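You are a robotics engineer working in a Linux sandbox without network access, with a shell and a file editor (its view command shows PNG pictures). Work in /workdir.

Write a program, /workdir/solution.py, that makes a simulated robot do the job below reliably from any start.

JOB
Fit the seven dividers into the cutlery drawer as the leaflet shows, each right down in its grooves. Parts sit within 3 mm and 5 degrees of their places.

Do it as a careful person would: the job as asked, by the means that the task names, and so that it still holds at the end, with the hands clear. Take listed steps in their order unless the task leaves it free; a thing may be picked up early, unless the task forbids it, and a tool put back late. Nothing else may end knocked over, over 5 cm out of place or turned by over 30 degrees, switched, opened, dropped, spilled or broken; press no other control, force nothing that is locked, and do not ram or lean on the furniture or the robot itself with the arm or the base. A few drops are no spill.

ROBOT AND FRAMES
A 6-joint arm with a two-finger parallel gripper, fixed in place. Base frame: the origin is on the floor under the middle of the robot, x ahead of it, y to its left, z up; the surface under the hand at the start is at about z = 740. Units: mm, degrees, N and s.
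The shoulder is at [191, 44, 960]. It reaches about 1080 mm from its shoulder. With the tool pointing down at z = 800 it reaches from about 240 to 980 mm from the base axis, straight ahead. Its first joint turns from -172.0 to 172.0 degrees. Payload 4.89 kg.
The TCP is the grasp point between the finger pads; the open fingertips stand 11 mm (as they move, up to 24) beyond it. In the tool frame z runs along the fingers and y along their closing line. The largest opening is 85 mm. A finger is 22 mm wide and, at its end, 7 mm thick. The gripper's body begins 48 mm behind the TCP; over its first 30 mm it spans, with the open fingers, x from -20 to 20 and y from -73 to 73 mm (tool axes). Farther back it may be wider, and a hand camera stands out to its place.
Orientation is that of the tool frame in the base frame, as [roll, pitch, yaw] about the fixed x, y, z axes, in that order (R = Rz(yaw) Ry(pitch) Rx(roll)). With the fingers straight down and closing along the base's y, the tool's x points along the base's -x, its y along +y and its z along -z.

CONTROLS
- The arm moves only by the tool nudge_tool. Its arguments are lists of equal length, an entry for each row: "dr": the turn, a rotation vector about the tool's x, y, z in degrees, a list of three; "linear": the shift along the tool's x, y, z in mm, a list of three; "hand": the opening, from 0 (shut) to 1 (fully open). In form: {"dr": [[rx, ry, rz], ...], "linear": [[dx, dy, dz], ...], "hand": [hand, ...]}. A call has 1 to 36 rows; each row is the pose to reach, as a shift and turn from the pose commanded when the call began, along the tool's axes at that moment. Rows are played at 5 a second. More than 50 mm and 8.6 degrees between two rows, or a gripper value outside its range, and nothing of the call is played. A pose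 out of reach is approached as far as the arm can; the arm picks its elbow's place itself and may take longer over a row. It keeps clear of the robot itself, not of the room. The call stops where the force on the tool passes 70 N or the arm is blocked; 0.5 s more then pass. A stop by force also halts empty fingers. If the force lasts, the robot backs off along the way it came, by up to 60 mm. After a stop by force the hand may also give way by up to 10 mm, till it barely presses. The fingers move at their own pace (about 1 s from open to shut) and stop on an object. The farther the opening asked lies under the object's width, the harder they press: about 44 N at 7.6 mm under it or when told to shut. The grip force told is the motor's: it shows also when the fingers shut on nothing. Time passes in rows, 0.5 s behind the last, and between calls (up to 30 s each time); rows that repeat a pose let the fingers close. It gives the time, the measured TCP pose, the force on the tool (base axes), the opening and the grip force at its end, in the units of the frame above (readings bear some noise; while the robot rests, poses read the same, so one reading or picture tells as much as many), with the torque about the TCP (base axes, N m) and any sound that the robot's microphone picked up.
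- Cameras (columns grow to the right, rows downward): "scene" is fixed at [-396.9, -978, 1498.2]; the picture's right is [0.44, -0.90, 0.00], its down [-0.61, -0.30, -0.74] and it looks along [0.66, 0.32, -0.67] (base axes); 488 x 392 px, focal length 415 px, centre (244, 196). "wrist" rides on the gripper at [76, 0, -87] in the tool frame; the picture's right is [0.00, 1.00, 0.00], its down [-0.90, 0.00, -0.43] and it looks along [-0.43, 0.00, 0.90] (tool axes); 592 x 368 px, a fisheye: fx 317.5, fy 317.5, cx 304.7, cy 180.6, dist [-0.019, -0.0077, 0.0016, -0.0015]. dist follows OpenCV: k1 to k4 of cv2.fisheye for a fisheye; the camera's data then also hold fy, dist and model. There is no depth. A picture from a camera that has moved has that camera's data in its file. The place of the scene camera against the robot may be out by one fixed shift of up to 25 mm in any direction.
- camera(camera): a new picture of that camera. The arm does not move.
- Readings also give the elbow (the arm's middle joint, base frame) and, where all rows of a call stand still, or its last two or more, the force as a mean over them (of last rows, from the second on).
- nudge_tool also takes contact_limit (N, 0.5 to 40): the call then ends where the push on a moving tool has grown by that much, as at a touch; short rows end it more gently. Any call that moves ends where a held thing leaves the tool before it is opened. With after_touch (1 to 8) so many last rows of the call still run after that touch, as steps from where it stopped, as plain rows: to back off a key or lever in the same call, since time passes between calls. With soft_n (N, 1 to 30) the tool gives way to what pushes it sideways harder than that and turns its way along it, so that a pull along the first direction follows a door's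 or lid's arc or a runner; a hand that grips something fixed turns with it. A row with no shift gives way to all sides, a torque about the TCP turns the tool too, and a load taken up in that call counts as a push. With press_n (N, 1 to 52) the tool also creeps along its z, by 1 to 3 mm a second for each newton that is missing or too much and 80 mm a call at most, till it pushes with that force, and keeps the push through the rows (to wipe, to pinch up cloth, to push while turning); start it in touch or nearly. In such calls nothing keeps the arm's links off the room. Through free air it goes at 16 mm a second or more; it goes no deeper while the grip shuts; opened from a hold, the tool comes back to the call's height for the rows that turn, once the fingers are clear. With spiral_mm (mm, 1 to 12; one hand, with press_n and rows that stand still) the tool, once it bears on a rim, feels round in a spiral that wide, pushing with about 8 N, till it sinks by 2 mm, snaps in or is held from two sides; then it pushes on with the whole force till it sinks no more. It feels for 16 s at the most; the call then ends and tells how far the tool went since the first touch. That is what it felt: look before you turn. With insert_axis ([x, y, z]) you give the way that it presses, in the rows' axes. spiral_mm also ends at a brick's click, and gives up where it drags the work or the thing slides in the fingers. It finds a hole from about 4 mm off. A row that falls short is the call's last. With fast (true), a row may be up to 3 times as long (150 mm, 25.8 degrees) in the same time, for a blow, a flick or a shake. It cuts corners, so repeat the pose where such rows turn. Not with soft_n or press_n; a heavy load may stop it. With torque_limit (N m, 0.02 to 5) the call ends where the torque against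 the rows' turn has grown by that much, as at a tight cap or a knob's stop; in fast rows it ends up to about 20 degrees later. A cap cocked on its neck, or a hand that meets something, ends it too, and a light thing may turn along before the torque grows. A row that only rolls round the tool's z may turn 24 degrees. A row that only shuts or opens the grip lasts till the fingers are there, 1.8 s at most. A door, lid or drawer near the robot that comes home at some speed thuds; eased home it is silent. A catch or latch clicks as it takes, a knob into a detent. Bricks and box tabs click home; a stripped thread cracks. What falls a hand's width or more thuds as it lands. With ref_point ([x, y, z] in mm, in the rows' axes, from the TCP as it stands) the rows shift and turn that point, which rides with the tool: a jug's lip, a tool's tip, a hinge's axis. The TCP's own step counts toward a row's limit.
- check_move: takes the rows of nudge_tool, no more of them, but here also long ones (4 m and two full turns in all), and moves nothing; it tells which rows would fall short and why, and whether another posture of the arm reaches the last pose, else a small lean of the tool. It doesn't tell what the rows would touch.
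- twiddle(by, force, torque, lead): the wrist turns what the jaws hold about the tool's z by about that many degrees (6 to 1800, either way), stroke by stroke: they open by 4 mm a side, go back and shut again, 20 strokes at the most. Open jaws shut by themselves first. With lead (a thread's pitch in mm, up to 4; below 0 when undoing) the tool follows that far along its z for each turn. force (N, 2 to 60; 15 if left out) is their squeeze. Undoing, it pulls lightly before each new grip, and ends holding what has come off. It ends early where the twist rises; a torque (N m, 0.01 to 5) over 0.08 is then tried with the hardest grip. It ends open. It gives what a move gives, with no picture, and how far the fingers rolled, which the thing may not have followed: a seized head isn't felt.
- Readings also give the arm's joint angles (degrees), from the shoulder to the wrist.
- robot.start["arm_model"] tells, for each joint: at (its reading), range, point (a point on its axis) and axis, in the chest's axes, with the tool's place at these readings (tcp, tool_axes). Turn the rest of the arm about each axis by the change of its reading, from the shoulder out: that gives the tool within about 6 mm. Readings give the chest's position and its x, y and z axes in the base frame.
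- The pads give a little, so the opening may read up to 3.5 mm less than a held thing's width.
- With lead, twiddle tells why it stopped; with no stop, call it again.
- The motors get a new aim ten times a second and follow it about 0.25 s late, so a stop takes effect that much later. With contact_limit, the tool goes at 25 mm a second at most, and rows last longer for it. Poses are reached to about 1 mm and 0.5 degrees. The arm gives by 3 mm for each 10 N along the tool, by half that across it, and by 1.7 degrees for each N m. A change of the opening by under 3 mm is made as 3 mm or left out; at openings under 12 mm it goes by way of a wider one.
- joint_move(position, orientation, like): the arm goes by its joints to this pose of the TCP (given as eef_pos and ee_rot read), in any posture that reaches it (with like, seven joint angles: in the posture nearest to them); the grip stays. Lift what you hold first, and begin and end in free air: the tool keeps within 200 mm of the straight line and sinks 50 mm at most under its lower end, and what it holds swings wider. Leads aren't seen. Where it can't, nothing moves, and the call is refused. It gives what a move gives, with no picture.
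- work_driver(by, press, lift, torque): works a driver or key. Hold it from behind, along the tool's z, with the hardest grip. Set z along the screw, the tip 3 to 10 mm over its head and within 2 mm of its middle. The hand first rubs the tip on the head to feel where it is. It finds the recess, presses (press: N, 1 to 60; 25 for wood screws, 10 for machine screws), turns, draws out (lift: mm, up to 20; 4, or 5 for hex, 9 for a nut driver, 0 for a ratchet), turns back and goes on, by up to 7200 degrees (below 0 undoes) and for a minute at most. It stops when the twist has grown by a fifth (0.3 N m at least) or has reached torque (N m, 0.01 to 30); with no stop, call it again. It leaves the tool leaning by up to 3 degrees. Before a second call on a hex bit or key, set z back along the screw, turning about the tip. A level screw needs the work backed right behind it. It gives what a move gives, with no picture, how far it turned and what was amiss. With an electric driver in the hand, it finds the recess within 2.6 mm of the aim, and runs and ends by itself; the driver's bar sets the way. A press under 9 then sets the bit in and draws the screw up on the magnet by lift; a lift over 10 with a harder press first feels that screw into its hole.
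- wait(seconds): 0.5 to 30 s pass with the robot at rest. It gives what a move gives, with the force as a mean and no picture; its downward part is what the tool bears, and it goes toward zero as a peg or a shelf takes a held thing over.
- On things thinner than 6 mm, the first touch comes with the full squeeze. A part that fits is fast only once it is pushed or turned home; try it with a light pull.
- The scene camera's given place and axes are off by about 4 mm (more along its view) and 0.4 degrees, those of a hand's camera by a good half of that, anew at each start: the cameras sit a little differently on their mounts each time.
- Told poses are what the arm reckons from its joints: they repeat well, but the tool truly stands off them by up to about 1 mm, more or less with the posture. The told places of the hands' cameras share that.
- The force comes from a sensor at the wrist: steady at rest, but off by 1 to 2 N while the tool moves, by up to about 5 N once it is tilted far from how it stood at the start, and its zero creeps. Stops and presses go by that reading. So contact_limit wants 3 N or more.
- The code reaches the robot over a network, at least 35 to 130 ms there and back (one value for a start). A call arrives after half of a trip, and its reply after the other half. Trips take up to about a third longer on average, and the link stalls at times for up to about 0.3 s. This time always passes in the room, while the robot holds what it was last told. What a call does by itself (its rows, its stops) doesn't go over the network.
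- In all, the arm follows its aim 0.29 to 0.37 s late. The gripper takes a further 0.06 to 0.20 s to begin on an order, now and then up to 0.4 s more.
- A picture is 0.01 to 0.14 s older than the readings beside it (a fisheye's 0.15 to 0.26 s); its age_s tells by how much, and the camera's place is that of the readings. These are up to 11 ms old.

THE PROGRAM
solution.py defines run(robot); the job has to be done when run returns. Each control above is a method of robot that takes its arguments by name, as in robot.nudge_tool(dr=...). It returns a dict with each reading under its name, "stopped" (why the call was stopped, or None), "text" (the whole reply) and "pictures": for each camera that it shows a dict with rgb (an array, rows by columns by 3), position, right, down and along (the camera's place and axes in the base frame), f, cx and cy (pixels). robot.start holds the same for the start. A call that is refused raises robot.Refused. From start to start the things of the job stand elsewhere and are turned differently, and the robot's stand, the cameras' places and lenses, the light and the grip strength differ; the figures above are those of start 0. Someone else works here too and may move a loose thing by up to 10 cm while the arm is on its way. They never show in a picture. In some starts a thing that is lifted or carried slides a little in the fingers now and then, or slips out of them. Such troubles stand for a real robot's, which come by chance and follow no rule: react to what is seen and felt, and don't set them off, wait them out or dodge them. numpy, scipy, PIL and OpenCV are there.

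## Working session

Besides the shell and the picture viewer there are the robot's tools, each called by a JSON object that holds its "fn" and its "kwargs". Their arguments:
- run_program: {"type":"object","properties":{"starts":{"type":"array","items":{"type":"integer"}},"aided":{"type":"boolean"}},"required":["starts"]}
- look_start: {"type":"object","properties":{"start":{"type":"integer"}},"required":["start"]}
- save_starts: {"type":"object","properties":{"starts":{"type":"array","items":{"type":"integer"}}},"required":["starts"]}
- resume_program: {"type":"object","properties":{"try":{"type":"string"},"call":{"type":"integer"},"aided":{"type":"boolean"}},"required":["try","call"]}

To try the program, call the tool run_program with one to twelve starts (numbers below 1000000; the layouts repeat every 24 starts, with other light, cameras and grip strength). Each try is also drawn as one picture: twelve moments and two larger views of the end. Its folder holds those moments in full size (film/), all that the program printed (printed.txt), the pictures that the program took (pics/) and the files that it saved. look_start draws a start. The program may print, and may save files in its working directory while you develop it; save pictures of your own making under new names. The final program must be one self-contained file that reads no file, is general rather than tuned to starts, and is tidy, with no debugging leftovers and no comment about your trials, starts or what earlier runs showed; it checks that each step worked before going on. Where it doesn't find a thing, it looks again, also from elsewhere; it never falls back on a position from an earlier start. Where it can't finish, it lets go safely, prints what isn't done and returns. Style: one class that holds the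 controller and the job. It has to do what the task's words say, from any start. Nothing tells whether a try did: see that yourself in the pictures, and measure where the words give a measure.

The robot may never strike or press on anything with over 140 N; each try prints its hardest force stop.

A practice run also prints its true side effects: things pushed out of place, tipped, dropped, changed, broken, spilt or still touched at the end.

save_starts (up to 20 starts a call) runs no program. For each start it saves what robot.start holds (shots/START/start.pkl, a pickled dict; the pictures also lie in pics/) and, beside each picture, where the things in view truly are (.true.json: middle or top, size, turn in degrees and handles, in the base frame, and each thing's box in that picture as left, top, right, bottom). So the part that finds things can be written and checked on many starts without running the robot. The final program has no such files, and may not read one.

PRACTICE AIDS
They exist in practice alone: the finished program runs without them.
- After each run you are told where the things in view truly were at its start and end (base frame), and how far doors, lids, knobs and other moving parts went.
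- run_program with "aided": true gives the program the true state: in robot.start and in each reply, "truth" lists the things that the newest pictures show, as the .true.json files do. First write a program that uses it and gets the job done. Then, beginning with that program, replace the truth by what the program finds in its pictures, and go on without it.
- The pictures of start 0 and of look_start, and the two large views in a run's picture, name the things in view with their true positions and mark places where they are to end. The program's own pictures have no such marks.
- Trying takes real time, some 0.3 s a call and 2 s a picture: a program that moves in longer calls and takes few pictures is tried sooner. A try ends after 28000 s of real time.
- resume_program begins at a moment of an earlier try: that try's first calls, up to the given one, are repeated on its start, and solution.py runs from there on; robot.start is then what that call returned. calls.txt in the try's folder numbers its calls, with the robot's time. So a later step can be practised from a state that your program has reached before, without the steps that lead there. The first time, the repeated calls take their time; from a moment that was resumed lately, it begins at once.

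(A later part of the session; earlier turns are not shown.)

```bash
cd /workdir && cat src/a_head.py src/b_motion.py
```

```text
"""Fits the seven dividers into the cutlery drawer, in the order and at the places that the leaflet shows.

Things are found by colour in pictures of the hand camera and then measured by fitting the edges of box models.
Above the drawer one picture gives both the grooves and the held divider; the last millimetre is felt by force.
Poses are 4 x 4 matrices in the base frame; units are mm, degrees and N.
"""
from itertools import product
from types import SimpleNamespace

import cv2
import numpy as np
from numpy.linalg import inv, norm
from scipy.ndimage import map_coordinates
from scipy.spatial.transform import Rotation

# The drawer's frame lies on the table under the middle of its inside, with x away from the handle.
# A divider's frame lies in the middle of its lower edge, with x along it.
TABLE, FLOOR, RIM, PANEL, RACK, HEIGHT = 740.0, 12.0, 60.0, 95.0, 6.0, 46.0
LANE, SHORT_SLOTS, CROSS_SLOT = 36.67, (-130.0, -70.0, -10.0), 70.0
CARCASS = np.array([((-202, 202), (-117, 117), (0, FLOOR)), ((-220, -202), (-128, 128), (0, PANEL))]
                   + [((-202, 202), y, (FLOOR, RIM)) for y in ((-117, -108.5), (108.5, 117))]
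                   + [(x, (-108.5, 108.5), (FLOOR, RIM)) for x in ((-202, -193.5), (193.5, 202))])

# The leaflet's steps: kind, x, y and turn in the drawer's frame.
LEAFLET = [("long", 0, LANE, 0), ("long", 0, -LANE, 0), ("cross", CROSS_SLOT, 0, 90),
           ("short", -130, 73.6, 90), ("short", -10, 73.6, 90), ("short", -70, 0, 90), ("short", -130, -73.6, 90)]

# The ways round that look different, and where along each divider the fingers have room, the best first.
WAYS = {"drawer": (0, 180), "long": (0, 180), "cross": (0,), "short": (0,)}
GRIP_POINTS = {"long": (10, 10, 25, -30, 40, -45, 95, -95), "cross": (70, -70, 80, -80), "short": (0,)}

ARM_BASE = np.array([60.0, 0.0, 960.0])
OPEN, AJAR, SHUT = 1.0, 0.38, 0.0
ATTEMPTS, SLIDES = 7, 8
GRIP_HEIGHT, CARRY_HEIGHT, SURVEY_HEIGHT = HEIGHT - 3, 925.0, 1090.0
# This far above a fallen divider the hand clears the drawer's front; any lower it goes by touch.
HOVER = 115.0
# With this many edge points of other things in its way the hand has no room.
CRAMPED = 18

# How far a fit may expect each of a pose's six axes to be off.
AXES = ("x", "y", "z", "roll", "pitch", "yaw")
FIXED = (1e-6,) * 6
ON_TABLE = (5, 5, 1e-6, 1e-6, 1e-6, 3)
STANDING = (5, 5, 0.2, 1e-6, 1e-6, 3)
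GRIPPED = (3, 1, 0.5, 0.02, 0.2, 0.02)
IN_HAND = (0.3, 0.5, 0.5, 0.02, 0.4, 0.02)
ASKEW = (0.3, 1, 0.5, 0.02, 0.4, 1)
IN_DRAWER = (1.5, 0.7, 4, 0.7, 1.5, 0.5)
FALLEN = (5, 5, 5, 8, 8, 8)
MOUNT = (3, 3, 3, 0.4, 0.4, 0.4)


def frame(x=0.0, y=0.0, z=0.0, roll=0.0, pitch=0.0, yaw=0.0):
    pose = np.eye(4)
    pose[:3, :3] = Rotation.from_euler("xyz", [roll, pitch, yaw], degrees=True).as_matrix()
    pose[:3, 3] = x, y, z
    return pose


def twist(step, pivot=(0, 0, 0)):
    """The pose for a shift and a rotation vector about a point."""
    pose = np.eye(4)
    pose[:3, :3] = Rotation.from_rotvec(step[3:], degrees=True).as_matrix()
    pose[:3, 3] = step[:3] + pivot - pose[:3, :3] @ pivot
    return pose


def untwist(pose):
    return np.r_[pose[:3, 3], Rotation.from_matrix(pose[:3, :3]).as_rotvec(degrees=True)]


def span(half, count):
    return np.linspace(-half, half, count)


def apply(pose, points):
    return np.asarray(points) @ pose[:3, :3].T + pose[:3, 3]


def heading(vector):
    return np.degrees(np.arctan2(vector[1], vector[0]))


def wrap(angle):
    return (angle + 180) % 360 - 180


def angles(pose):
    return Rotation.from_matrix(pose[:3, :3]).as_euler("xyz", degrees=True)


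def polar(pose):
    """A tool pose as distance and bearing from the arm's first axis, height, roll, pitch and yaw."""
    offset = pose[:3, 3] - ARM_BASE
    roll, pitch, yaw = angles(pose)
    return np.array([norm(offset[:2]), heading(offset), pose[2, 3], roll % 360, pitch, yaw])


def unpolar(radius, bearing, z, roll, pitch, yaw):
    x, y = ARM_BASE[:2] + radius * np.array([np.cos(np.radians(bearing)), np.sin(np.radians(bearing))])
    return frame(x, y, z, roll, pitch, yaw)


def posture(pose):
    """For a tool pose: the arm's stretch, how far its elbow keeps from the mast beside it, its last joint,
    and how much the tool points back along the arm."""
    wrist = pose[:3, 3] - 242 * pose[:3, 2] - ARM_BASE
    first = heading(wrist) - np.degrees(np.arcsin(min(1, 133.6 / norm(wrist[:2]))))
    out, side, _ = frame(yaw=first)[:3, :3].T
    link = np.cross(pose[:3, 2], side)
    link /= norm(link)
    ahead, up = (wrist - 100 * link) @ out, (wrist - 100 * link)[2]
    stretch = np.hypot(ahead, up)
    bend = np.arccos(np.clip((425 ** 2 + stretch ** 2 - 392 ** 2) / (2 * 425 * stretch), -1, 1))
    lean = 90 - np.degrees(np.arctan2(up, ahead) + bend)
    last = heading([-link @ pose[:3, 0], link @ pose[:3, 1]])
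    return stretch, first + 106 + 0.6 * max(0, lean - 30), last, -out @ pose[:3, 2]


def reachable(pose):
    stretch, room, last, _ = posture(pose)
    return 250 < stretch < 808 and room > 0 and abs(last) < 168


def within_reach(pose):
    """The pose itself, or a near one that the arm reaches."""
    for _ in range(80):
        if reachable(pose):
            break
        stretch, room, last, _ = posture(pose)
        pose = unpolar(*polar(pose) + [10 * (int(stretch <= 250) - int(stretch >= 808)), int(room <= 0), 0, 0, 0,
                                       3 * np.sign(last) * (abs(last) >= 168)])
    return pose


def path(start, goal, step, turn=7.2):
    """Tool poses up to a goal, round the arm's base and the way round that the last joint allows."""
    change = polar(goal) - polar(start)
    twisting = change[1] - posture(goal)[2] + posture(start)[2]
    change[5] = twisting + wrap(change[5] - twisting)
    way = np.hypot(norm(change[[0, 2]]), np.radians(change[1]) * max(polar(goal)[0], polar(start)[0]))
    count = int(max(way / step, norm(change[3:]) / turn)) + 1
    return [unpolar(*polar(start) + change * (k + 1) / count) for k in range(count)]


def raised(pose, rise):
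    return frame(z=rise) @ pose


def at_height(pose, z):
    return raised(pose, z - pose[2, 3])


def between(half, slots, width):
    """The stretches of -half..half that the slots leave standing."""
    cuts = [-half] + [slot + side * width / 2 for slot in slots for side in (-1, 1)] + [half]
    return list(zip(cuts[::2], cuts[1::2]))


def solid(boxes, length, thickness):
    """A union of boxes, each given by its three ranges, with points sampled along its outer edges."""
    boxes = np.sort(np.array(boxes, float), axis=2)
    points, runs, outward = [], [], []
    for box, axis, sides in product(boxes, range(3), product((0, 1), repeat=2)):
        across = [k for k in range(3) if k != axis]
        count = int(max(np.ptp(box[axis]) / 4, np.clip(np.ptp(box[axis]) * 0.8, 3, 6)))
        edge, out = np.zeros((count, 3)), np.zeros((2, 3))
        edge[:, axis] = np.linspace(*box[axis], count + 2)[1:-1]
        edge[:, across] = box[across, sides]
        out[[0, 1], across] = 2 * np.array(sides) - 1
        beside = edge[:, None, None] + 0.1 * (np.array([[1, 1], [1, -1], [-1, 1]]) @ out)[:, None]
        edge = edge[~((beside > boxes[..., 0]) & (beside < boxes[..., 1])).all(3).any((1, 2))]
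        points += list(edge)
        runs += [np.eye(3)[axis]] * len(edge)
        outward += [out.sum(0)] * len(edge)
    points, outward = np.array(points), np.array(outward)
    # Edges are rounded, so they show a little inside the box.
    return SimpleNamespace(boxes=boxes, points=points - 0.2 * outward, skin=points + 0.1 * outward,
                           runs=np.array(runs), length=length, thickness=thickness)


def drawer_shape():
    boxes = list(CARCASS)
    for side in (-1, 1):
        boxes += [(x, (105 * side, 108.5 * side), (FLOOR, RIM))
                  for x in between(193.5, SHORT_SLOTS + (CROSS_SLOT,), 7.2)]
        boxes += [((190 * side, 193.5 * side), y, (FLOOR, RIM)) for y in between(105, (-LANE, LANE), 11.2)]
    return solid(boxes, 404, 234)


def long_shape():
    web = [((x - 3.6, x + 3.6), (-2, 2), (0, HEIGHT)) for x in SHORT_SLOTS]
    under_notch = [((CROSS_SLOT - 3.6, CROSS_SLOT + 3.6), (-5, 5), (0, HEIGHT / 2))]
    full = [(x, (-5, 5), (0, HEIGHT)) for x in between(192.5, SHORT_SLOTS + (CROSS_SLOT,), 7.2)]
    return solid(web + under_notch + full, 385, 10)


def cross_shape():
    legs = [(x, (-3, 3), (0, HEIGHT / 2)) for x in between(107, (-LANE, LANE), 11.2)]
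    return solid(legs + [((-107, 107), (-3, 3), (HEIGHT / 2, HEIGHT))], 214, 6)


SHAPES = {"drawer": drawer_shape(), "long": long_shape(), "cross": cross_shape(),
          "short": solid([((-34.4, 34.4), (-3, 3), (0, HEIGHT))], 68.8, 6)}
STEPS = [(kind, frame(x, y, FLOOR, yaw=turn)) for kind, x, y, turn in LEAFLET]
HANDLE = solid([((-254, -220), (-60, 60), (53, 67))], 34, 120)
HAND_CAMERA = np.array([((20, 100), (-25, 25), (-130, -70))])


def fingertip(width):
    """How far the fingertips stand beyond the TCP at an opening."""
    return 25.5 - 12 * (width / 85) ** 2


def gripper_boxes(width):
    """Boxes round the fingers and their links, in the tool's frame."""
    half, tip = width / 2, fingertip(width)
    boxes = []
    for side in (-1, 1):
        boxes += [((-13, 13), (side * (half - 0.5), side * (half + 10)), (tip - 42, tip)),
                  ((-17, 17), (side * (half + 1), side * (half + 19)), (tip - 60, tip - 20)),
                  ((-22, 22), (side * (half * 0.6 + 1), side * 76), (-60, tip - 46))]
    return np.sort(np.array(boxes, float), axis=2)


def hidden(points, eye, boxes):
    """Which of the points have one of the boxes between them and the eye."""
    way = (eye - points)[:, None, :, None]
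    cuts = (boxes - points[:, None, :, None]) / np.where(abs(way) < 1e-9, 1e-9, way)
    enter, leave = cuts.min(3).max(2), cuts.max(3).min(2)
    return ((leave > enter) & (leave > 0) & (enter < 1)).any(1)


def camera_pose(picture):
    pose = frame(*picture["position"])
    pose[:3, :3] = Rotation.from_matrix(np.c_[picture["right"], picture["down"], picture["along"]]).as_matrix()
    return pose


def project(lens, points):
    """Pixels of points given in the fisheye camera's frame."""
    radius = np.hypot(points[..., 0], points[..., 1]) + 1e-9
    angle = np.arctan2(radius, points[..., 2])
    bent = angle * np.polyval(list(lens["dist"])[::-1] + [1], np.minimum(angle, 1.3) ** 2)
    return points[..., :2] * (bent / radius)[..., None] * [lens["f"], lens["fy"]] + [lens["cx"], lens["cy"]]


def sample(image, pixels):
    return cv2.remap(image, pixels.astype(np.float32), None, cv2.INTER_LINEAR)


def edge_votes(image):
    """Eight pictures, one under the other, of how well an edge shows across each of eight directions."""
    column, row = np.meshgrid(*[np.arange(-4, 5)] * 2)
    votes = []
    for angle in np.arange(8) * np.pi / 8:
        across, along = np.cos(angle) * column + np.sin(angle) * row, np.cos(angle) * row - np.sin(angle) * column
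        kernel = across * np.exp(-across ** 2 / 1.6 - along ** 2 / 6)
        change = (cv2.filter2D(image, -1, kernel / (kernel * across).sum()) ** 2).sum(2)
        vote = change / (change + 7 ** 2)
        votes.append(vote - cv2.blur(vote, (13, 13)))
    return np.vstack(votes)


def nearest_edges(image, pixels, normals, reach):
    """Offset and strength of the clearest change of colour near each point, along its normal."""
    offsets = np.arange(-np.ceil(reach) - 2.25, np.ceil(reach) + 2.3, 0.5)
    line = pixels[:, None] + offsets[:, None] * normals[:, None]
    along = (normals[:, ::-1] * [1, -1])[:, None]
    colours = sum(cv2.remap(image, (line + k * along).astype(np.float32), None, cv2.INTER_CUBIC,
                            borderMode=cv2.BORDER_REPLICATE) for k in (-1, 0, 1)) / 3
    strength, offsets = norm(colours[:, 3:] - colours[:, :-3], axis=2), offsets[1:-4] + 0.75
    before, here, after = strength[:, :-2], strength[:, 1:-1], strength[:, 2:]
    peaks = here * ((here > before) & (here >= after))
    pick = np.arange(len(peaks)), np.argmax(peaks * np.exp(-(offsets / reach) ** 2), axis=1)
    fraction = 0.5 * (before - after)[pick] / np.minimum((before - 2 * here + after)[pick], -1e-6)
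    return offsets[pick[1]] + 0.5 * np.clip(fraction, -1, 1), peaks[pick]


def best_bars(plan, cell, length, width, gap, count):
    """Column, row, turn and score of the rectangles that a plan fills best while it is empty round them."""
    size = len(plan)
    middle = (size - 1) / 2
    best, turns = np.full(plan.shape, -1.0, np.float32), np.zeros(plan.shape)

    def means(image, size, shifts):
        blurred = cv2.blur(image, tuple(max(1, 2 * round(side / cell / 2 - 0.5) + 1) for side in size))
        return [np.roll(blurred, np.round(np.array(shift) / cell).astype(int), (1, 0)) for shift in shifts]

    for turn in np.arange(0, 180, 2.0):
        rotation = cv2.getRotationMatrix2D((middle, middle), turn, 1)
        turned = cv2.warpAffine(plan, rotation, (size, size))
        pieces = means(turned, (23, width), [(x, 0) for x in span(length / 2 - 12, round(length / 23))])
        sides = means(turned, (length, 6), [(0, y) for y in span(width / 2 + gap, 2)])
        ends = means(turned, (gap, width), [(x, 0) for x in span(length / 2 + 0.8 * gap, 2)])
        score = (np.min(pieces, 0) + np.mean(pieces, 0)) / 2 - 0.25 * sum(sides) - 0.6 * np.max(ends, 0)
        score = cv2.warpAffine(score, rotation, (size, size), flags=cv2.INTER_LINEAR | cv2.WARP_INVERSE_MAP)
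        turns[score > best] = turn
        best = np.maximum(best, score)
    found = []
    for _ in range(count):
        row, column = np.unravel_index(np.argmax(best), best.shape)
        found.append((column, row, turns[row, column], best[row, column]))
        extent = (1.2 * length / cell, (width + 50) / cell)
        corners = cv2.boxPoints(((float(column), float(row)), extent, turns[row, column]))
        cv2.fillPoly(best, [corners.round().astype(np.int32)], -1)
    return found


def best_plate(fill, cell, shape, radius):
    """Pose and score of the divider that a grid of cells fills best while it is empty round its edges.

    Its middle lies within a radius of the grid's.
    """
    half, random = shape.length / 2, np.random.default_rng(0)
    along = span(half - 4, int(half / 9) + 2)
    inside = list(product(along, span(shape.thickness / 2 - 1, 2), span(HEIGHT / 2 - 4, 3)))
    ring = [(x, 0, z) for x, z in [*product(along, span(HEIGHT / 2 + 7, 2)), *product(span(half + 7, 2), span(15, 3))]]
    weights = np.r_[np.ones(len(inside)) / len(inside), -0.5 * np.ones(len(ring)) / len(ring)]
    chance = fill.ravel().astype(float) ** 3 + 1e-12
    middles = np.unravel_index(random.choice(fill.size, 8000, p=chance / chance.sum()), fill.shape)
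    tries = np.c_[cell * np.transpose(middles), random.uniform(-1, 1, (8000, 3)) * [90, 2500 / half, 180]]
    for spread in np.geomspace(12, 0.4, 30):
        turns = Rotation.from_euler("xyz", tries[:, 3:], degrees=True).as_matrix()
        points = turns @ np.transpose(inside + ring) + tries[:, :3, None]
        scores = map_coordinates(fill, points.transpose(1, 0, 2) / cell, order=1) @ weights
        scores *= norm(tries[:, :2] - cell * len(fill) / 2, axis=1) < radius
        best = tries[np.argsort(-scores)[:100]]
        steps = random.normal(size=(1500, 6)) * spread * [1, 1, 1, 2, 70 / half, 70 / half]
        tries = np.r_[best, np.repeat(best, 15, 0) + steps * (random.random((1500, 6)) < 0.5)]
    return frame(*best[0]), scores.max()


class DrawerFitter:
    """Holds the controller and the job."""

    def __init__(self, robot):
        self.robot = robot
        self.reading = robot.start
        self.aim = self.tool()
        self.hand = OPEN
        self.told_mount = inv(self.aim) @ camera_pose(robot.start["pictures"]["wrist"])
        self.mount_error = np.eye(4)
        self.trims = 0
        self.cast = None
        self.wood = None
        self.drawer = None
        self.loose = []
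        self.seated = []
        self.held = None
        self.surveys = 0
        self.slides = 0
        self.views = []

    # Moving

    def tool(self):
        return frame(*self.reading["eef_pos"], *self.reading["ee_rot"])

    def force(self):
        return np.array(self.reading.get("mean force", self.reading["ft_force"]))

    def play(self, poses, **options):
        """Runs the tool through the poses. Returns whether it came to the last one."""
        for first in range(0, len(poses), 20):
            rows = np.round([untwist(inv(self.aim) @ pose) for pose in poses[first:first + 20]], 1)
            try:
                self.reading = self.robot.nudge_tool(dr=rows[:, 3:].tolist(), linear=rows[:, :3].tolist(),
                                                     hand=[self.hand] * len(rows), **options)
            except self.robot.Refused as refusal:
                print("A move was refused:", refusal)
                return False
            self.aim = self.aim @ twist(rows[-1])
            if self.reading["stopped"] or "out of reach" in self.reading["text"]:
                LOG("STOP", self.reading["stopped"], self.reading["text"][-420:].replace("\n", " | "))  # DEV
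                self.aim = self.tool()
                return False
        return True

    def take_bearings(self):
        """At rest in free air the tool stands within half a step of its aim; any more is an error in the aim kept."""
        off = untwist(frame(*-self.aim[:3, 3]) @ self.tool() @ inv(self.aim) @ frame(*self.aim[:3, 3]))
        half_steps = np.array([0.7, 0.7, 0.7, 0.32, 0.32, 0.32])
        LOG("  off", np.round(off, 2))  # DEV
        self.aim = twist(off - np.clip(off, -half_steps, half_steps), self.aim[:3, 3]) @ self.aim

    def move(self, *goals, step=45, rest=3, **options):
        """Goes to each goal in turn."""
        poses, start = [], self.aim
        for goal in goals:
            poses += path(start, goal, step)
            start = goal
        if len(poses) % 20 + rest > 20:
            return self.play(poses, **options) and self.play([start] * rest)
        return self.play(poses + [start] * rest, **options)

    def travel(self, goal):
        """Rises, goes across above everything low, and comes down on the goal."""
        height = max(goal[2, 3], self.aim[2, 3], CARRY_HEIGHT)
        start, end = (within_reach(at_height(pose, height)) for pose in (self.aim, goal))
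        return self.move(start, *map(within_reach, path(start, end, 85, 22)), goal)

    def grip(self, opening):
        self.hand = opening
        self.play([self.aim] * 5)
```

```bash
cd /workdir && awk '/===== error/{p=0} /===== error 0 0 0 variant|===== error 1.5 0 0 variant \(0.3/{p=1} p' runs/042_start5/log.txt | grep -v "^STOP" | cut -c1-110 | head -130; grep levelled runs/042_start5/log.txt
```

```text
===== error 0 0 0 variant None
     49 0 F [-0.3 -0.6  0.1] T [ 0.02 -0.04  0.02] at [ 0.5  0.1 48.7]
     47 0 F [-0.5 -0.5  0.6] T [ 0.03 -0.1   0.  ] at [ 0.1  0.  46.8]
     45 0 F [-2.2 -0.6  1.7] T [ 0.09 -0.31  0.01] at [ 0.3  0.2 45.1]
     45 1.0 F [-1.5  0.4  1.2] T [ 0.02 -0.04  0.04] at [-0.5 -0.2 44.6]
     45 1.8 F [ 2.8  0.8 -0.3] T [ 0.01 -0.16 -0.21] at [ 0.1  0.1 44.7]
     43 0 F [-0.1 -0.5  3. ] T [ 0.03 -0.14 -0.13] at [ 0.  -0.1 43.9]
     43 1.0 F [0.  0.  1.1] T [ 0.04 -0.15 -0.09] at [ 0.2  0.3 43.3]
     41 0 F [-1.  -1.   4.7] T [-0.   -0.2  -0.09] at [ 0.2  0.4 43. ]
     41 1.0 F [1.3 0.4 4.4] T [ 0.08 -0.16 -0.1 ] at [ 0.1  0.1 42.6]
     41 1.8 F [ 1.4  0.2 -1. ] T [ 0.02 -0.07 -0.09] at [-0.   0.2 41.3]
     38 0 F [-2.9  0.5  1.1] T [ 0.04 -0.19 -0.03] at [-0.4  0.  39. ]
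     32 0 F [-1.4  0.1  1.7] T [-0.06 -0.21 -0.05] at [-0.7 -0.1 32.2]
     26 0 F [-0.8 -0.3  1.4] T [-0.01 -0.23 -0.02] at [-0.7 -0.  26. ]
     23 0 F [-1.5 -1.   3.9] T [ 0.1  -0.14 -0.03] at [-1.1  0.1 24. ]
     23 1.0 F [ 0.1 -0.6  4.2] T [ 0.04  0.   -0.05] at [-1.7  0.1 23.8]
     23 1.8 F [-0.3 -0.5  4.3] T [ 0.01 -0.01 -0.07] at [-1.6  0.4 23.8]
     23 2.6 F [0.5 0.2 2.6] T [ 0.03  0.09 -0.07] at [-1.8  0.4 23.7]
     20 0 F [-1.7  1.4  7.5] T [ 0.04  0.06 -0.09] at [-1.8  0.3 23.7]
     20 1.0 F [-0.7 -2.   9.7] T [-0.01  0.03 -0.07] at [-1.8  0.4 23.7]
     20 1.8 F [ 1.5 -0.1  9.4] T [ 0.04  0.01 -0.09] at [-1.7  0.1 23.6]
     20 2.6 F [1.1 2.  9.8] T [ 0.06  0.07 -0.09] at [-1.6  0.4 23.6]
NO
  levelled [-0.1 -0.1  0.5  0.   0.4 -0.1] [-0.6  0.2  0.9]
  off [ 0.29  0.16 -0.22  0.08 -0.06  0.2 ]
  pic 21
  turn -0.17 0.73
  held 0.7 0.9 [-0.06 -0.    0.65 -0.   -0.52 -0.  ] 10.1
  measure drawer [0.89]
  drawer moved [ 0.18 -0.2   0.08 -0.   -0.   -0.01]
  off [-0.54 -0.21 -0.12  0.03 -0.28  0.1 ]
  pic 22
  turn -0.09 0.73
  held 0.73 0.95 [-0.01 -0.03 -0.02 -0.   -0.04 -0.  ] 10.1
  measure drawer [0.94]
  drawer moved [-0.08  0.1   0.02 -0.   -0.    0.04]
===== error 0 0 0 variant (0.3, 0.5)
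     49 0 F [ 0.1 -0.1 -0.2] T [-0.02 -0.    0.02] at [ 0.1 -0.  48.5]
     47 0 F [-0.8 -0.2  0.8] T [ 0.04 -0.18  0.02] at [-0.1 -0.  47.5]
     47 1.0 F [-0.1 -0.   0.1] T [-0.01 -0.02 -0.01] at [-1.  -0.  46.5]
     45 0 F [-1.1 -0.5  0.8] T [ 0.07 -0.24 -0.01] at [-1.1  0.  45.3]
     45 1.0 F [ 0.3 -1.   0.1] T [ 0.02  0.08 -0.09] at [-1.5  0.  44.8]
     43 0 F [-0.1 -0.7  0.5] T [ 0.06 -0.03 -0.07] at [-1.7  0.2 42.3]
     41 0 F [ 0.1 -0.5  0.1] T [ 0.06  0.02 -0.03] at [-1.5 -0.  40.8]
     38 0 F [-0.1 -0.5  0.1] T [ 0.02 -0.05 -0.03] at [-1.4 -0.1 37.6]
     35 0 F [-0.3 -0.6 -0.1] T [ 0.04 -0.05 -0.05] at [-1.7 -0.  34.9]
     32 0 F [-0.4 -0.4  0.3] T [ 0.01 -0.11 -0.02] at [-1.5 -0.  31.8]
     29 0 F [-0.2 -0.1  0.1] T [-0.02 -0.04 -0.02] at [-1.6 -0.1 28.8]
     26 0 F [ 0.7 -0.4 -0.2] T [ 0.02  0.08 -0.02] at [-1.7 -0.2 25.6]
     23 0 F [ 0.5 -0.3  0.2] T [ 0.04  0.03 -0.01] at [-1.8 -0.3 22.8]
     20 0 F [ 0.  -0.1  0.2] T [-0.01 -0.02 -0.  ] at [-1.8 -0.3 19.6]
     14 0 F [-0.1 -0.2  0. ] T [ 0.02 -0.06 -0.02] at [-1.7 -0.3 13.8]
OK
  levelled [ 0.4  0.   0.5  0.   0.2 -0.1] [-0.2  0.   0.5]
  off [ 0.09 -0.37  0.33  0.08 -0.07  0.2 ]
  pic 23
  turn -0.18 0.75
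  held 0.71 0.7 [-0.03 -0.    0.13 -0.   -0.21 -0.  ] 10.1
  measure drawer [0.9]
  drawer moved [-0.2  -0.25  0.02  0.   -0.    0.01]
  off [ 0.11 -0.46  0.23 -0.06 -0.08  0.1 ]
  pic 24
  turn 0.09 0.81
  held 0.69 0.75 [ 0.    0.02 -0.02 -0.   -0.07  0.  ] 10.1
  measure drawer [0.95]
  drawer moved [ 0.02  0.45  0.01 -0.   -0.   -0.  ]
===== error 0 0 0 variant (0.7, 0.5)
     49 0 F [0.1 0.  0.5] T [0.01 0.03 0.  ] at [ 0.2  0.2 49.1]
     47 0 F [-0.6 -0.2  0.4] T [ 0.02 -0.09 -0.01] at [-0.1  0.5 47.2]
     45 0 F [-0.9  0.1  1.3] T [-0.02 -0.22  0.02] at [ 0.1  0.4 45.9]
     45 1.0 F [-0.5 -0.  -0.4] T [-0.07 -0.1  -0.01] at [-1.4  0.2 45.3]
     43 0 F [-0.7 -0.6  1.6] T [-0.09 -0.28 -0.05] at [-0.8 -0.1 43.5]
     43 1.0 F [ 0.3 -1.  -0.3] T [-0.04  0.02 -0.07] at [-1.6 -0.1 42.7]
     41 0 F [-0.  -0.4 -0.2] T [ 0.01 -0.01 -0.05] at [-1.4 -0.3 41.4]
     38 0 F [-0.  -0.5  0.2] T [ 0.05  0.   -0.03] at [-1.6 -0.1 38. ]
     35 0 F [ 0.2 -0.9  0.3] T [ 0.1   0.02 -0.04] at [-1.6 -0.1 35.3]
     32 0 F [ 0.2 -0.4 -0. ] T [ 0.04  0.02 -0.04] at [-1.8 -0.3 32. ]
     29 0 F [0.4 0.4 0.9] T [-0.01  0.06 -0.03] at [-2.3 -0.5 29.4]
     26 0 F [ 0.2 -0.1 -0.3] T [ 0.03  0.01 -0.03] at [-2.4 -0.6 26.2]
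     23 0 F [-0.1  0.  -0.6] T [ 0.02 -0.01 -0.01] at [-2.3 -0.7 22.9]
     20 0 F [-0.3  0.6 -0.1] T [ 0.03 -0.03 -0.06] at [-2.4 -0.9 19.5]
     14 0 F [-0.3  0.4  0.2] T [-0.03  0.   -0.03] at [-2.1 -1.  14.2]
OK
  levelled [-0.3  0.7  0.5  0.1  0.3  0. ] [ 0.4 -0.4  0.7]
  off [ 0.48 -0.02  0.27  0.17 -0.27  0.1 ]
  pic 25
  turn -0.08 0.76
  held 0.75 0.75 [-0.08 -0.02 -2.39 -0.   -0.56 -0.  ] 10.1
  measure drawer [0.89]
  drawer moved [ 0.04 -0.43  0.03 -0.   -0.   -0.01]
  off [-0.24 -0.11 -0.13 -0.08  0.06 -0.  ]
  pic 26
  turn 0.03 0.76
  held 0.75 0.8 [-0.    0.02  0.   -0.   -0.02  0.  ] 10.1
  measure drawer [0.94]
  drawer moved [ 0.02  0.36 -0.12 -0.   -0.    0.  ]
===== error 1.5 0 0 variant (0.3, 0.5)
     49 0 F [ 0.3 -0.1 -0. ] T [ 0.02  0.01 -0.  ] at [ 0.7  0.1 48.3]
     47 0 F [-0.  -0.2  0.4] T [ 0.01 -0.11 -0.01] at [ 0.8  0.2 47.1]
     45 0 F [-0.8 -0.2  0.9] T [ 0.02 -0.34  0.  ] at [ 0.8  0.  44.9]
     45 1.0 F [-0.3  0.3  0.3] T [ 0.01 -0.19  0.02] at [-0.8  0.3 44.7]
     45 1.8 F [ 0.  -0.3 -1. ] T [ 0.03 -0.04 -0.  ] at [-0.5  0.3 44.7]
     43 0 F [-0.3 -0.1  0.1] T [ 0.01 -0.26 -0.01] at [-0.1  0.1 43.3]
     43 1.0 F [ 0.1  0.  -0.5] T [-0.01 -0.01  0.  ] at [-1.4  0.1 42.4]
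     41 0 F [ 0.5 -0.1  0.4] T [ 0.01 -0.17 -0.01] at [-1.1  0.1 41.5]
     41 1.0 F [ 1.   0.7 -0.2] T [ 0.02 -0.08 -0.06] at [-1.9  0.3 40.6]
     38 0 F [-0.3 -0.6  4.3] T [-0.02 -0.06 -0.05] at [-1.9  0.3 40.4]
     38 1.0 F [ 0.3 -0.5  0.4] T [ 0.06 -0.18 -0.04] at [-1.6  0.6 38.2]
     38 1.8 F [ 0.4 -0.4 -0.9] T [ 0.04  0.07 -0.  ] at [-1.4  0.3 38.2]
     35 0 F [-1.  -0.1  1.6] T [ 0.   -0.31 -0.03] at [-1.   0.1 35.1]
     35 1.0 F [ 2.4  1.  -0. ] T [-0.06 -0.1  -0.08] at [-1.6  0.4 34.4]
     32 0 F [ 0.3 -0.1  1.6] T [-0.04 -0.25 -0.04] at [-1.3  0.5 32.2]
     32 1.0 F [ 2.7 -0.3 -0.2] T [ 0.14 -0.09 -0.1 ] at [-1.1  0.7 31.7]
     29 0 F [-0.8  0.1  0.5] T [-0.01 -0.29 -0.02] at [-0.9 -0.3 28.9]
     29 1.0 F [ 2.7  0.6 -1. ] T [-0.03 -0.11 -0.09] at [-0.6  0.4 28.3]
     26 0 F [ 0.7 -0.2  2.6] T [-0.04 -0.27 -0.08] at [-0.5  0.4 26.8]
     26 1.0 F [-0.2  0.1 -0.2] T [-0.02 -0.09  0.01] at [-0.9  0.2 25.3]
     23 0 F [-0.6 -0.5  2.9] T [ 0.02 -0.14  0.  ] at [-0.9  0.3 24.8]
     23 1.0 F [-1.  -1.2  5.4] T [ 0.05 -0.18 -0.05] at [-1.4  0.6 24.8]
     23 1.8 F [-0.2  1.7  5.3] T [ 0.07 -0.04  0.01] at [-1.8  0.7 24.6]
     23 2.6 F [-0.7  1.6  4.1] T [0.02 0.02 0.05] at [-2.   0.6 24.4]
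     20 0 F [-0.6 -0.6 10.4] T [-0.1   0.07  0.03] at [-2.   0.7 24.4]
     20 1.0 F [-0.5 -1.  10.5] T [-0.11  0.06  0.03] at [-2.   0.7 24.4]
     20 1.8 F [-0.6 -1.1 10.1] T [-0.14  0.06  0.01] at [-2.2  0.9 24.2]
     20 2.6 F [-1.1  0.4  7.7] T [ 0.    0.15 -0.01] at [-3.5  0.2 23.4]
     14 0 F [-3.2 -1.5 20. ] T [-0.05  0.19 -0.04] at [-3.5  0.2 23.3]
     14 1.0 F [-3.1 -2.1 20.1] T [-0.06  0.17 -0.06] at [-3.4  0.2 23.2]
     14 1.8 F [-1.  -0.6 19.5] T [-0.06  0.1  -0.05] at [-3.4  0.3 22.9]
     14 2.6 F [-0.8 -0.7 19.5] T [-0.11  0.05 -0.04] at [-3.3  0.5 22.6]
NO
  levelled [-0.1 -0.1  0.5  0.   0.4 -0.1] [-0.6  0.2  0.9]
  levelled [ 0.4  0.   0.5  0.   0.2 -0.1] [-0.2  0.   0.5]
  levelled [-0.3  0.7  0.5  0.1  0.3  0. ] [ 0.4 -0.4  0.7]
  levelled [0.3 0.3 1.  0.1 0.3 0. ] [ 0.3 -1.   0.7]
  levelled [-0.4  0.5  1.9  0.1  0.3  0. ] [-0.2 -0.5  0.6]
  levelled [-0.2 -0.  -5.1 -0.1  0.4  0.1] [ 0.4 -0.9  0.9]
  levelled [ 0.4  0.4 -3.9 -0.1  0.1 -0.2] [-0.3  0.6  1.1]
  levelled [ 0.1  0.   0.3  0.1 -0.1  0.1] [-0.2 -0.6  0.4]
  levelled [-0.   0.6  0.2  0.1 -0.1  0.1] [-0.2  0.1  1.1]
  levelled [ 0.1  0.3 -7.6 -0.2  0.2  0.1] [ 0.3 -0.6  0.6]
  levelled [ 0.1  0.3  0.1  0.4 -0.5 -0.2] [-0.1 -0.4  0.3]
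  levelled [ 1.5  0.8 -9.8  0.2 -0.1 -0.2] [-0.1 -0.5 -1.9]
  levelled [-0.8  0.1  1.5 -0.2  0.2 -0. ] [1.  0.2 0.9]
  levelled [-0.7  0.7  0.1  0.1 -0.2 -0. ] [ 0.7 -0.4  0.1]
  levelled [-0.   0.3  1.5 -0.1  0.4 -0.1] [-0.5  0.3  1.2]
  levelled [-0.2  0.6  1.3  0.   0.1 -0.1] [ 0.2 -0.1  0.7]
  levelled [-0.4  0.2 -0.   0.   0.3 -0.1] [0.6 0.7 0.7]
  levelled [-0.2  0.4  0.2 -0.   0.4  0.2] [0.  0.6 0.6]
  levelled [-0.   0.1  0.2  0.1  0.4 -0. ] [-0.2  0.   0.4]
  levelled [ 0.2  0.5 -3.8  0.1  0.2  0. ] [-0.3  0.7  0.2]
```

```bash
cd /workdir && cat dev/lng.py; python3 dev/lng.py 033 035 | head -60
```

```text
import glob,re,sys,numpy as np
num=lambda s:[float(x) for x in re.findall(r'-?\d+\.?\d*(?:e[-+]\d+)?',s)]
R=[]
for d in sorted(sum([glob.glob('runs/%s_*'%r) for r in sys.argv[1:]],[])):
    try: L=open(d+'/log.txt').read().split('\n')
    except: continue
    kind=None; rows=[]; k=0; step=0
    for l in L:
        if l.startswith('====='): kind=l.split()[1]; k=0; step+=1
        if kind!='long': continue
        if l.startswith('     ') and ' F ' in l: rows.append(num(l))
        if rows and (l.startswith('  seated') or l.startswith('INSERT FAILED')):
            r=np.array(rows); rows=[]; ok=l.startswith('  seated')
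            R.append((d[5:],step,k,ok,r)); k+=1
first=[x for x in R if x[2]==0]
print(len(first),'first tries; failed',sum(not x[3] for x in first),'; retries',len(R)-len(first),'failed',sum(not x[3] for x in R if x[2]))
def sig(r):
    t=r[:,6]-r[0,6]; c=np.where((abs(t)>0.15)&(r[:,1]==0)&(r[:,0]>25))[0]
    return None if not len(c) else r[c[0]]
touch=[(x,sig(x[4])) for x in first]
print('free',sum(s is None for _,s in touch),'+x end',sum(s is not None and s[6]<0 for _,s in touch),'-x end',sum(s is not None and s[6]>0 for _,s in touch))
for x in R:
    s=sig(x[4]); r=x[4]
    if not x[3] or x[2] or (s is not None):
        t=r[(r[:,1]==0)&(r[:,0]>25),6]
        print(x[0][-7:],x[1],x[2],'ok  ' if x[3] else 'FAIL','' if s is None else 'r%d F%s Tz%.2f at%s'%(s[0],s[2:5],s[7],s[8:10]),'Ty',' '.join('%d'%round(100*v) for v in t),'end',r[-1,8:10])
48 first tries; failed 2 ; retries 6 failed 4
free 14 +x end 18 -x end 16
tart150 1 0 ok   r45 F[-0.1  1.6  1.6] Tz0.02 at[-0.2  0.2] Ty 0 5 17 3 4 8 1 5 end [-0.7  0.6]
tart150 2 0 ok   r45 F[-0.1  0.5  1.3] Tz0.01 at[-0.3  0.2] Ty 9 6 26 10 -1 10 9 4 end [-0.4  0.7]
tart151 1 0 ok   r45 F[-2.  -0.2  1.9] Tz0.02 at[0.1 0. ] Ty -5 -8 -25 -8 -6 -8 -6 -7 end [-0.6  0.3]
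tart151 2 0 ok   r45 F[-2.2 -0.4  1.7] Tz0.01 at[-0.3 -0.2] Ty -3 -8 -36 -9 -11 -9 -6 -5 end [-1.3  0. ]
tart152 1 0 ok   r45 F[-1.3 -0.5  3.6] Tz-0.01 at[-0.   0.4] Ty 13 -1 -4 31 5 3 1 9 end [ 0.9 -0.4]
tart152 2 0 ok   r41 F[ 1.7 -0.2  2.5] Tz-0.02 at[ 0.1 -0. ] Ty 6 0 5 20 41 0 6 -6 end [ 0.7 -0.5]
tart153 1 0 ok   r45 F[ 1.5 -0.7  1.6] Tz-0.00 at[-0.2  0.1] Ty -8 6 21 9 18 -3 6 -6 end [ 1.9 -0.5]
tart153 2 0 ok   r45 F[0.4 0.4 1.7] Tz-0.00 at[ 0.6 -0.5] Ty 8 7 23 9 11 1 7 1 end [ 0.9 -0.3]
tart154 1 0 ok   r43 F[-1.4 -0.1  2.6] Tz0.02 at[ 0.4 -0. ] Ty -17 -15 -25 -47 -13 -18 -10 -11 end [-0.3 -0.4]
tart155 1 0 FAIL r47 F[0.1 0.1 1.1] Tz0.03 at[-0.1 -0.1] Ty -2 -31 -30 -35 -37 -32 -31 -26 end [2.  1.1]
tart155 1 1 FAIL r41 F[ 0.1 -0.1  1.9] Tz0.02 at[1.3 1. ] Ty -9 1 1 -11 -35 -34 -24 -30 end [2.9 0.1]
tart155 1 2 FAIL r32 F[ 0.4 -0.2  2.9] Tz0.01 at[ 0.2 -1.9] Ty -11 -7 -7 0 -12 -19 -30 -34 end [ 2.5 -0.9]
tart155 1 3 ok   r45 F[-0.6  1.1  2.5] Tz-0.06 at[-0.1  0.6] Ty 7 0 -19 -20 -1 -21 9 15 end [-2.1 -0.8]
tart155 2 0 ok   r45 F[-1.3 -0.4  2.1] Tz-0.02 at[0.4 0.3] Ty 12 7 -18 -31 -15 -9 9 11 end [-1.6 -0.6]
tart156 1 0 ok   r45 F[-1.1  0.8  1.4] Tz-0.04 at[ 0.2 -0.1] Ty -8 -8 -25 -10 -17 -6 -8 -11 end [-0.7 -0.2]
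tart157 1 0 ok   r45 F[-1.9 -0.6  1. ] Tz-0.01 at[-0.3  0.3] Ty -3 -4 -22 -21 -4 -10 -9 -4 end [-2.1  0.3]
tart158 1 0 ok   r45 F[-1.  -0.2  1.6] Tz0.01 at[-0.   0.1] Ty -3 -6 -30 -31 4 2 -3 -13 end [-1.9  0.8]
tart158 2 0 ok   r45 F[-1.6 -0.3  1.6] Tz0.01 at[0.5 0.1] Ty -6 4 -35 -5 0 8 -1 -1 end [-1.7  0.1]
tart159 2 0 ok   r43 F[ 1.5 -0.4  2.6] Tz-0.05 at[-0.4 -0.5] Ty -3 0 -8 25 1 1 -1 3 end [ 0.8 -0.5]
tart160 1 0 ok   r43 F[-0.6 -0.5  0.5] Tz0.01 at[ 1.1 -0.7] Ty 0 13 9 -23 -31 -3 0 0 end [-0.3 -0.9]
tart161 1 0 ok   r45 F[0.3 0.9 0.6] Tz0.03 at[-0.3  0.2] Ty -2 2 21 22 4 4 0 4 end [-0.2  1.7]
tart162 1 0 ok   r45 F[ 0.1 -0.6  1.9] Tz-0.13 at[ 0.1 -0.2] Ty 4 -11 -30 -3 -5 0 -6 0 end [-0.3 -0.7]
tart162 2 0 ok   r41 F[ 1.8 -0.1  2. ] Tz-0.06 at[-0.5 -0.8] Ty -1 3 3 12 39 -2 3 0 end [ 0.4 -0.7]
tart163 1 0 ok   r45 F[-0.1  0.9  1.3] Tz-0.00 at[-0.4  0.2] Ty -2 2 18 -2 -1 -1 -4 2 end [-0.2  0.7]
tart163 2 0 ok   r43 F[-0.9  2.1  1.8] Tz-0.02 at[-0.   0.4] Ty -4 -5 0 15 -4 2 -2 0 end [-0.6  0.9]
tart164 1 0 ok   r45 F[ 1.1 -1.8  1.5] Tz-0.04 at[-0.3 -0.6] Ty 6 6 -17 -6 10 1 3 11 end [-0.1 -0.6]
tart164 2 0 ok   r47 F[-1.5 -0.4  2.2] Tz-0.07 at[1.4 0.2] Ty -4 -35 -11 -1 8 9 1 8 end [ 0.3 -0.7]
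tart165 1 0 ok   r45 F[-1.5 -0.4  1.7] Tz0.02 at[ 0.5 -0. ] Ty -4 -3 -31 -4 -7 -4 -1 -5 end [-0.4  0.4]
tart166 1 0 ok   r45 F[-2.2 -0.2  1.7] Tz0.03 at[-0.1  0.5] Ty -13 -15 -32 -11 -12 -15 -4 -1 end [-1.   0.5]
tart167 1 0 ok   r45 F[ 1.2 -0.5  1.4] Tz0.04 at[ 0.4 -0. ] Ty 4 0 20 -5 -3 -7 -1 -2 end [ 1.  -0.1]
tart167 2 0 ok   r45 F[ 0.5 -1.   1.7] Tz-0.00 at[0.4 0. ] Ty -5 -10 11 -1 -7 -8 -2 -1 end [ 0.8 -0.2]
tart168 1 0 ok   r45 F[-0.4 -1.1  2.4] Tz0.00 at[ 0.5 -0.4] Ty 13 9 -20 56 12 14 8 10 end [ 0.1 -1. ]
tart169 1 0 FAIL r45 F[-1.6  0.1  3.7] Tz-0.02 at[-0.7 -0.1] Ty 3 1 -14 16 22 17 27 22 end [ 0.9 -0.4]
tart169 1 1 FAIL r43 F[ 0.  -0.2  0.9] Tz-0.00 at[-1.   1.7] Ty 9 6 3 27 31 20 33 24 end [-1.9  1.7]
tart169 1 2 FAIL r45 F[-1.7 -0.1  2.3] Tz-0.07 at[-0.  -1.9] Ty 11 3 -7 34 29 32 35 37 end [ 0.2 -0.8]
tart169 1 3 ok    Ty 6 -9 -1 1 -1 2 6 2 end [ 0.2 -1.3]
tart170 1 0 ok   r43 F[1.3 0.2 1.6] Tz-0.00 at[-0.   0.2] Ty -13 -5 -3 23 16 -3 2 -14 end [1.1 0.3]
tart170 2 0 ok   r43 F[ 1.2 -0.3  2. ] Tz0.03 at[ 0.4 -0.1] Ty -9 -2 4 12 -5 12 -17 -9 end [1.5 0.2]
tart171 1 0 ok   r45 F[ 0.9 -0.3  2.1] Tz-0.00 at[-0.2  0.3] Ty 2 11 31 6 5 -3 1 -1 end [0.  0.4]
tart171 2 0 ok   r43 F[2.3 0.9 2.2] Tz0.03 at[0.3 0.1] Ty 6 0 20 28 3 5 3 4 end [1.1 0.3]
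```

```bash
cd /workdir && cat > dev/rigseq.py <<'E'
import sys,re,glob
num=lambda s:[float(x) for x in re.findall(r'-?\d+\.?\d*(?:e[-+]\d+)?',s)]
for d in sorted(glob.glob('/workdir/runs/%s_*'%sys.argv[1])):
    seq=[]
    for l in open(d+'/log.txt'):
        if l.startswith('===== error'): e=l[12:].strip().replace('variant','|'); seq=[]
        if l.startswith('     ') and ' F ' in l:
            r=num(l)
            if r[1]==0: seq.append('%d:%d@%.0f,%.0f'%(r[0],100*r[6],r[8],r[9]))
            else: seq[-1]+='o'
        if l[:2] in ('OK','NO') and (len(sys.argv)<3 or sys.argv[2] in e): print(e,l[:2],' '.join(s for s in seq if 'o' in s or s is seq[-1]))
E
python3 dev/rigseq.py 042 "0.5)"
```

```text
0 0 0 | (0.3, 0.5) OK 47:-18@-0,-0o 45:-24@-1,0o 14:-6@-2,-0
0 0 0 | (0.7, 0.5) OK 45:-22@0,0o 43:-28@-1,-0o 14:0@-2,-1
1.5 0 0 | (0.3, 0.5) NO 45:-34@1,0oo 43:-26@-0,0o 41:-17@-1,0o 38:-6@-2,0oo 35:-31@-1,0o 32:-25@-1,0o 29:-28@-1,-0o 26:-27@-0,0o 23:-14@-1,0ooo 20:7@-2,1ooo 14:19@-4,0ooo
1.5 0 0 | (0.7, 0.5) NO 47:-22@1,0o 45:-35@0,0o 43:-18@-1,-0oo 41:-32@-1,-1o 38:-16@-2,-0oo 35:-22@-1,-2o 32:-33@-1,-3oo 29:-24@-1,-3oo 26:-23@-0,-4oo 23:-15@0,-4ooo 20:-7@-0,-3ooo
-2 0 0 | (0.3, 0.5) OK 14:-9@0,-0
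-2 0 0 | (0.7, 0.5) OK 14:4@-0,-0
-4 0 0 | (0.3, 0.5) OK 45:-2@0,1oo 43:13@0,1oo 38:10@2,-0oo 14:-5@2,-0
-4 0 0 | (0.7, 0.5) NO 41:10@0,-0o 38:14@0,0oo 35:17@-1,-1o 32:21@0,-0o 29:16@0,0o 23:14@1,1o 20:2@1,1ooo 14:-4@4,0ooo
0 1.5 0 | (0.3, 0.5) OK 45:-18@0,0ooo 14:-13@-1,-1
0 1.5 0 | (0.7, 0.5) NO 45:-10@0,0o 43:-13@0,1oo 41:-31@-1,1o 38:-16@-1,2o 26:-24@-0,2o 23:-10@-1,2ooo 20:12@-0,2ooo
0 -1.5 0 | (0.3, 0.5) OK 45:0@-0,0ooo 43:-6@-1,0o 38:-12@-2,-0o 32:-15@-3,1o 20:14@-4,1ooo 14:21@-3,1ooo
0 -1.5 0 | (0.7, 0.5) OK 45:-32@0,-0ooo 43:-15@-1,0oo 23:-15@-3,1o 14:12@-4,1
0 0 0.35 | (0.3, 0.5) OK 45:-17@0,-0o 43:-24@-1,0o 41:-16@-2,-0o 14:-4@-3,-1
```

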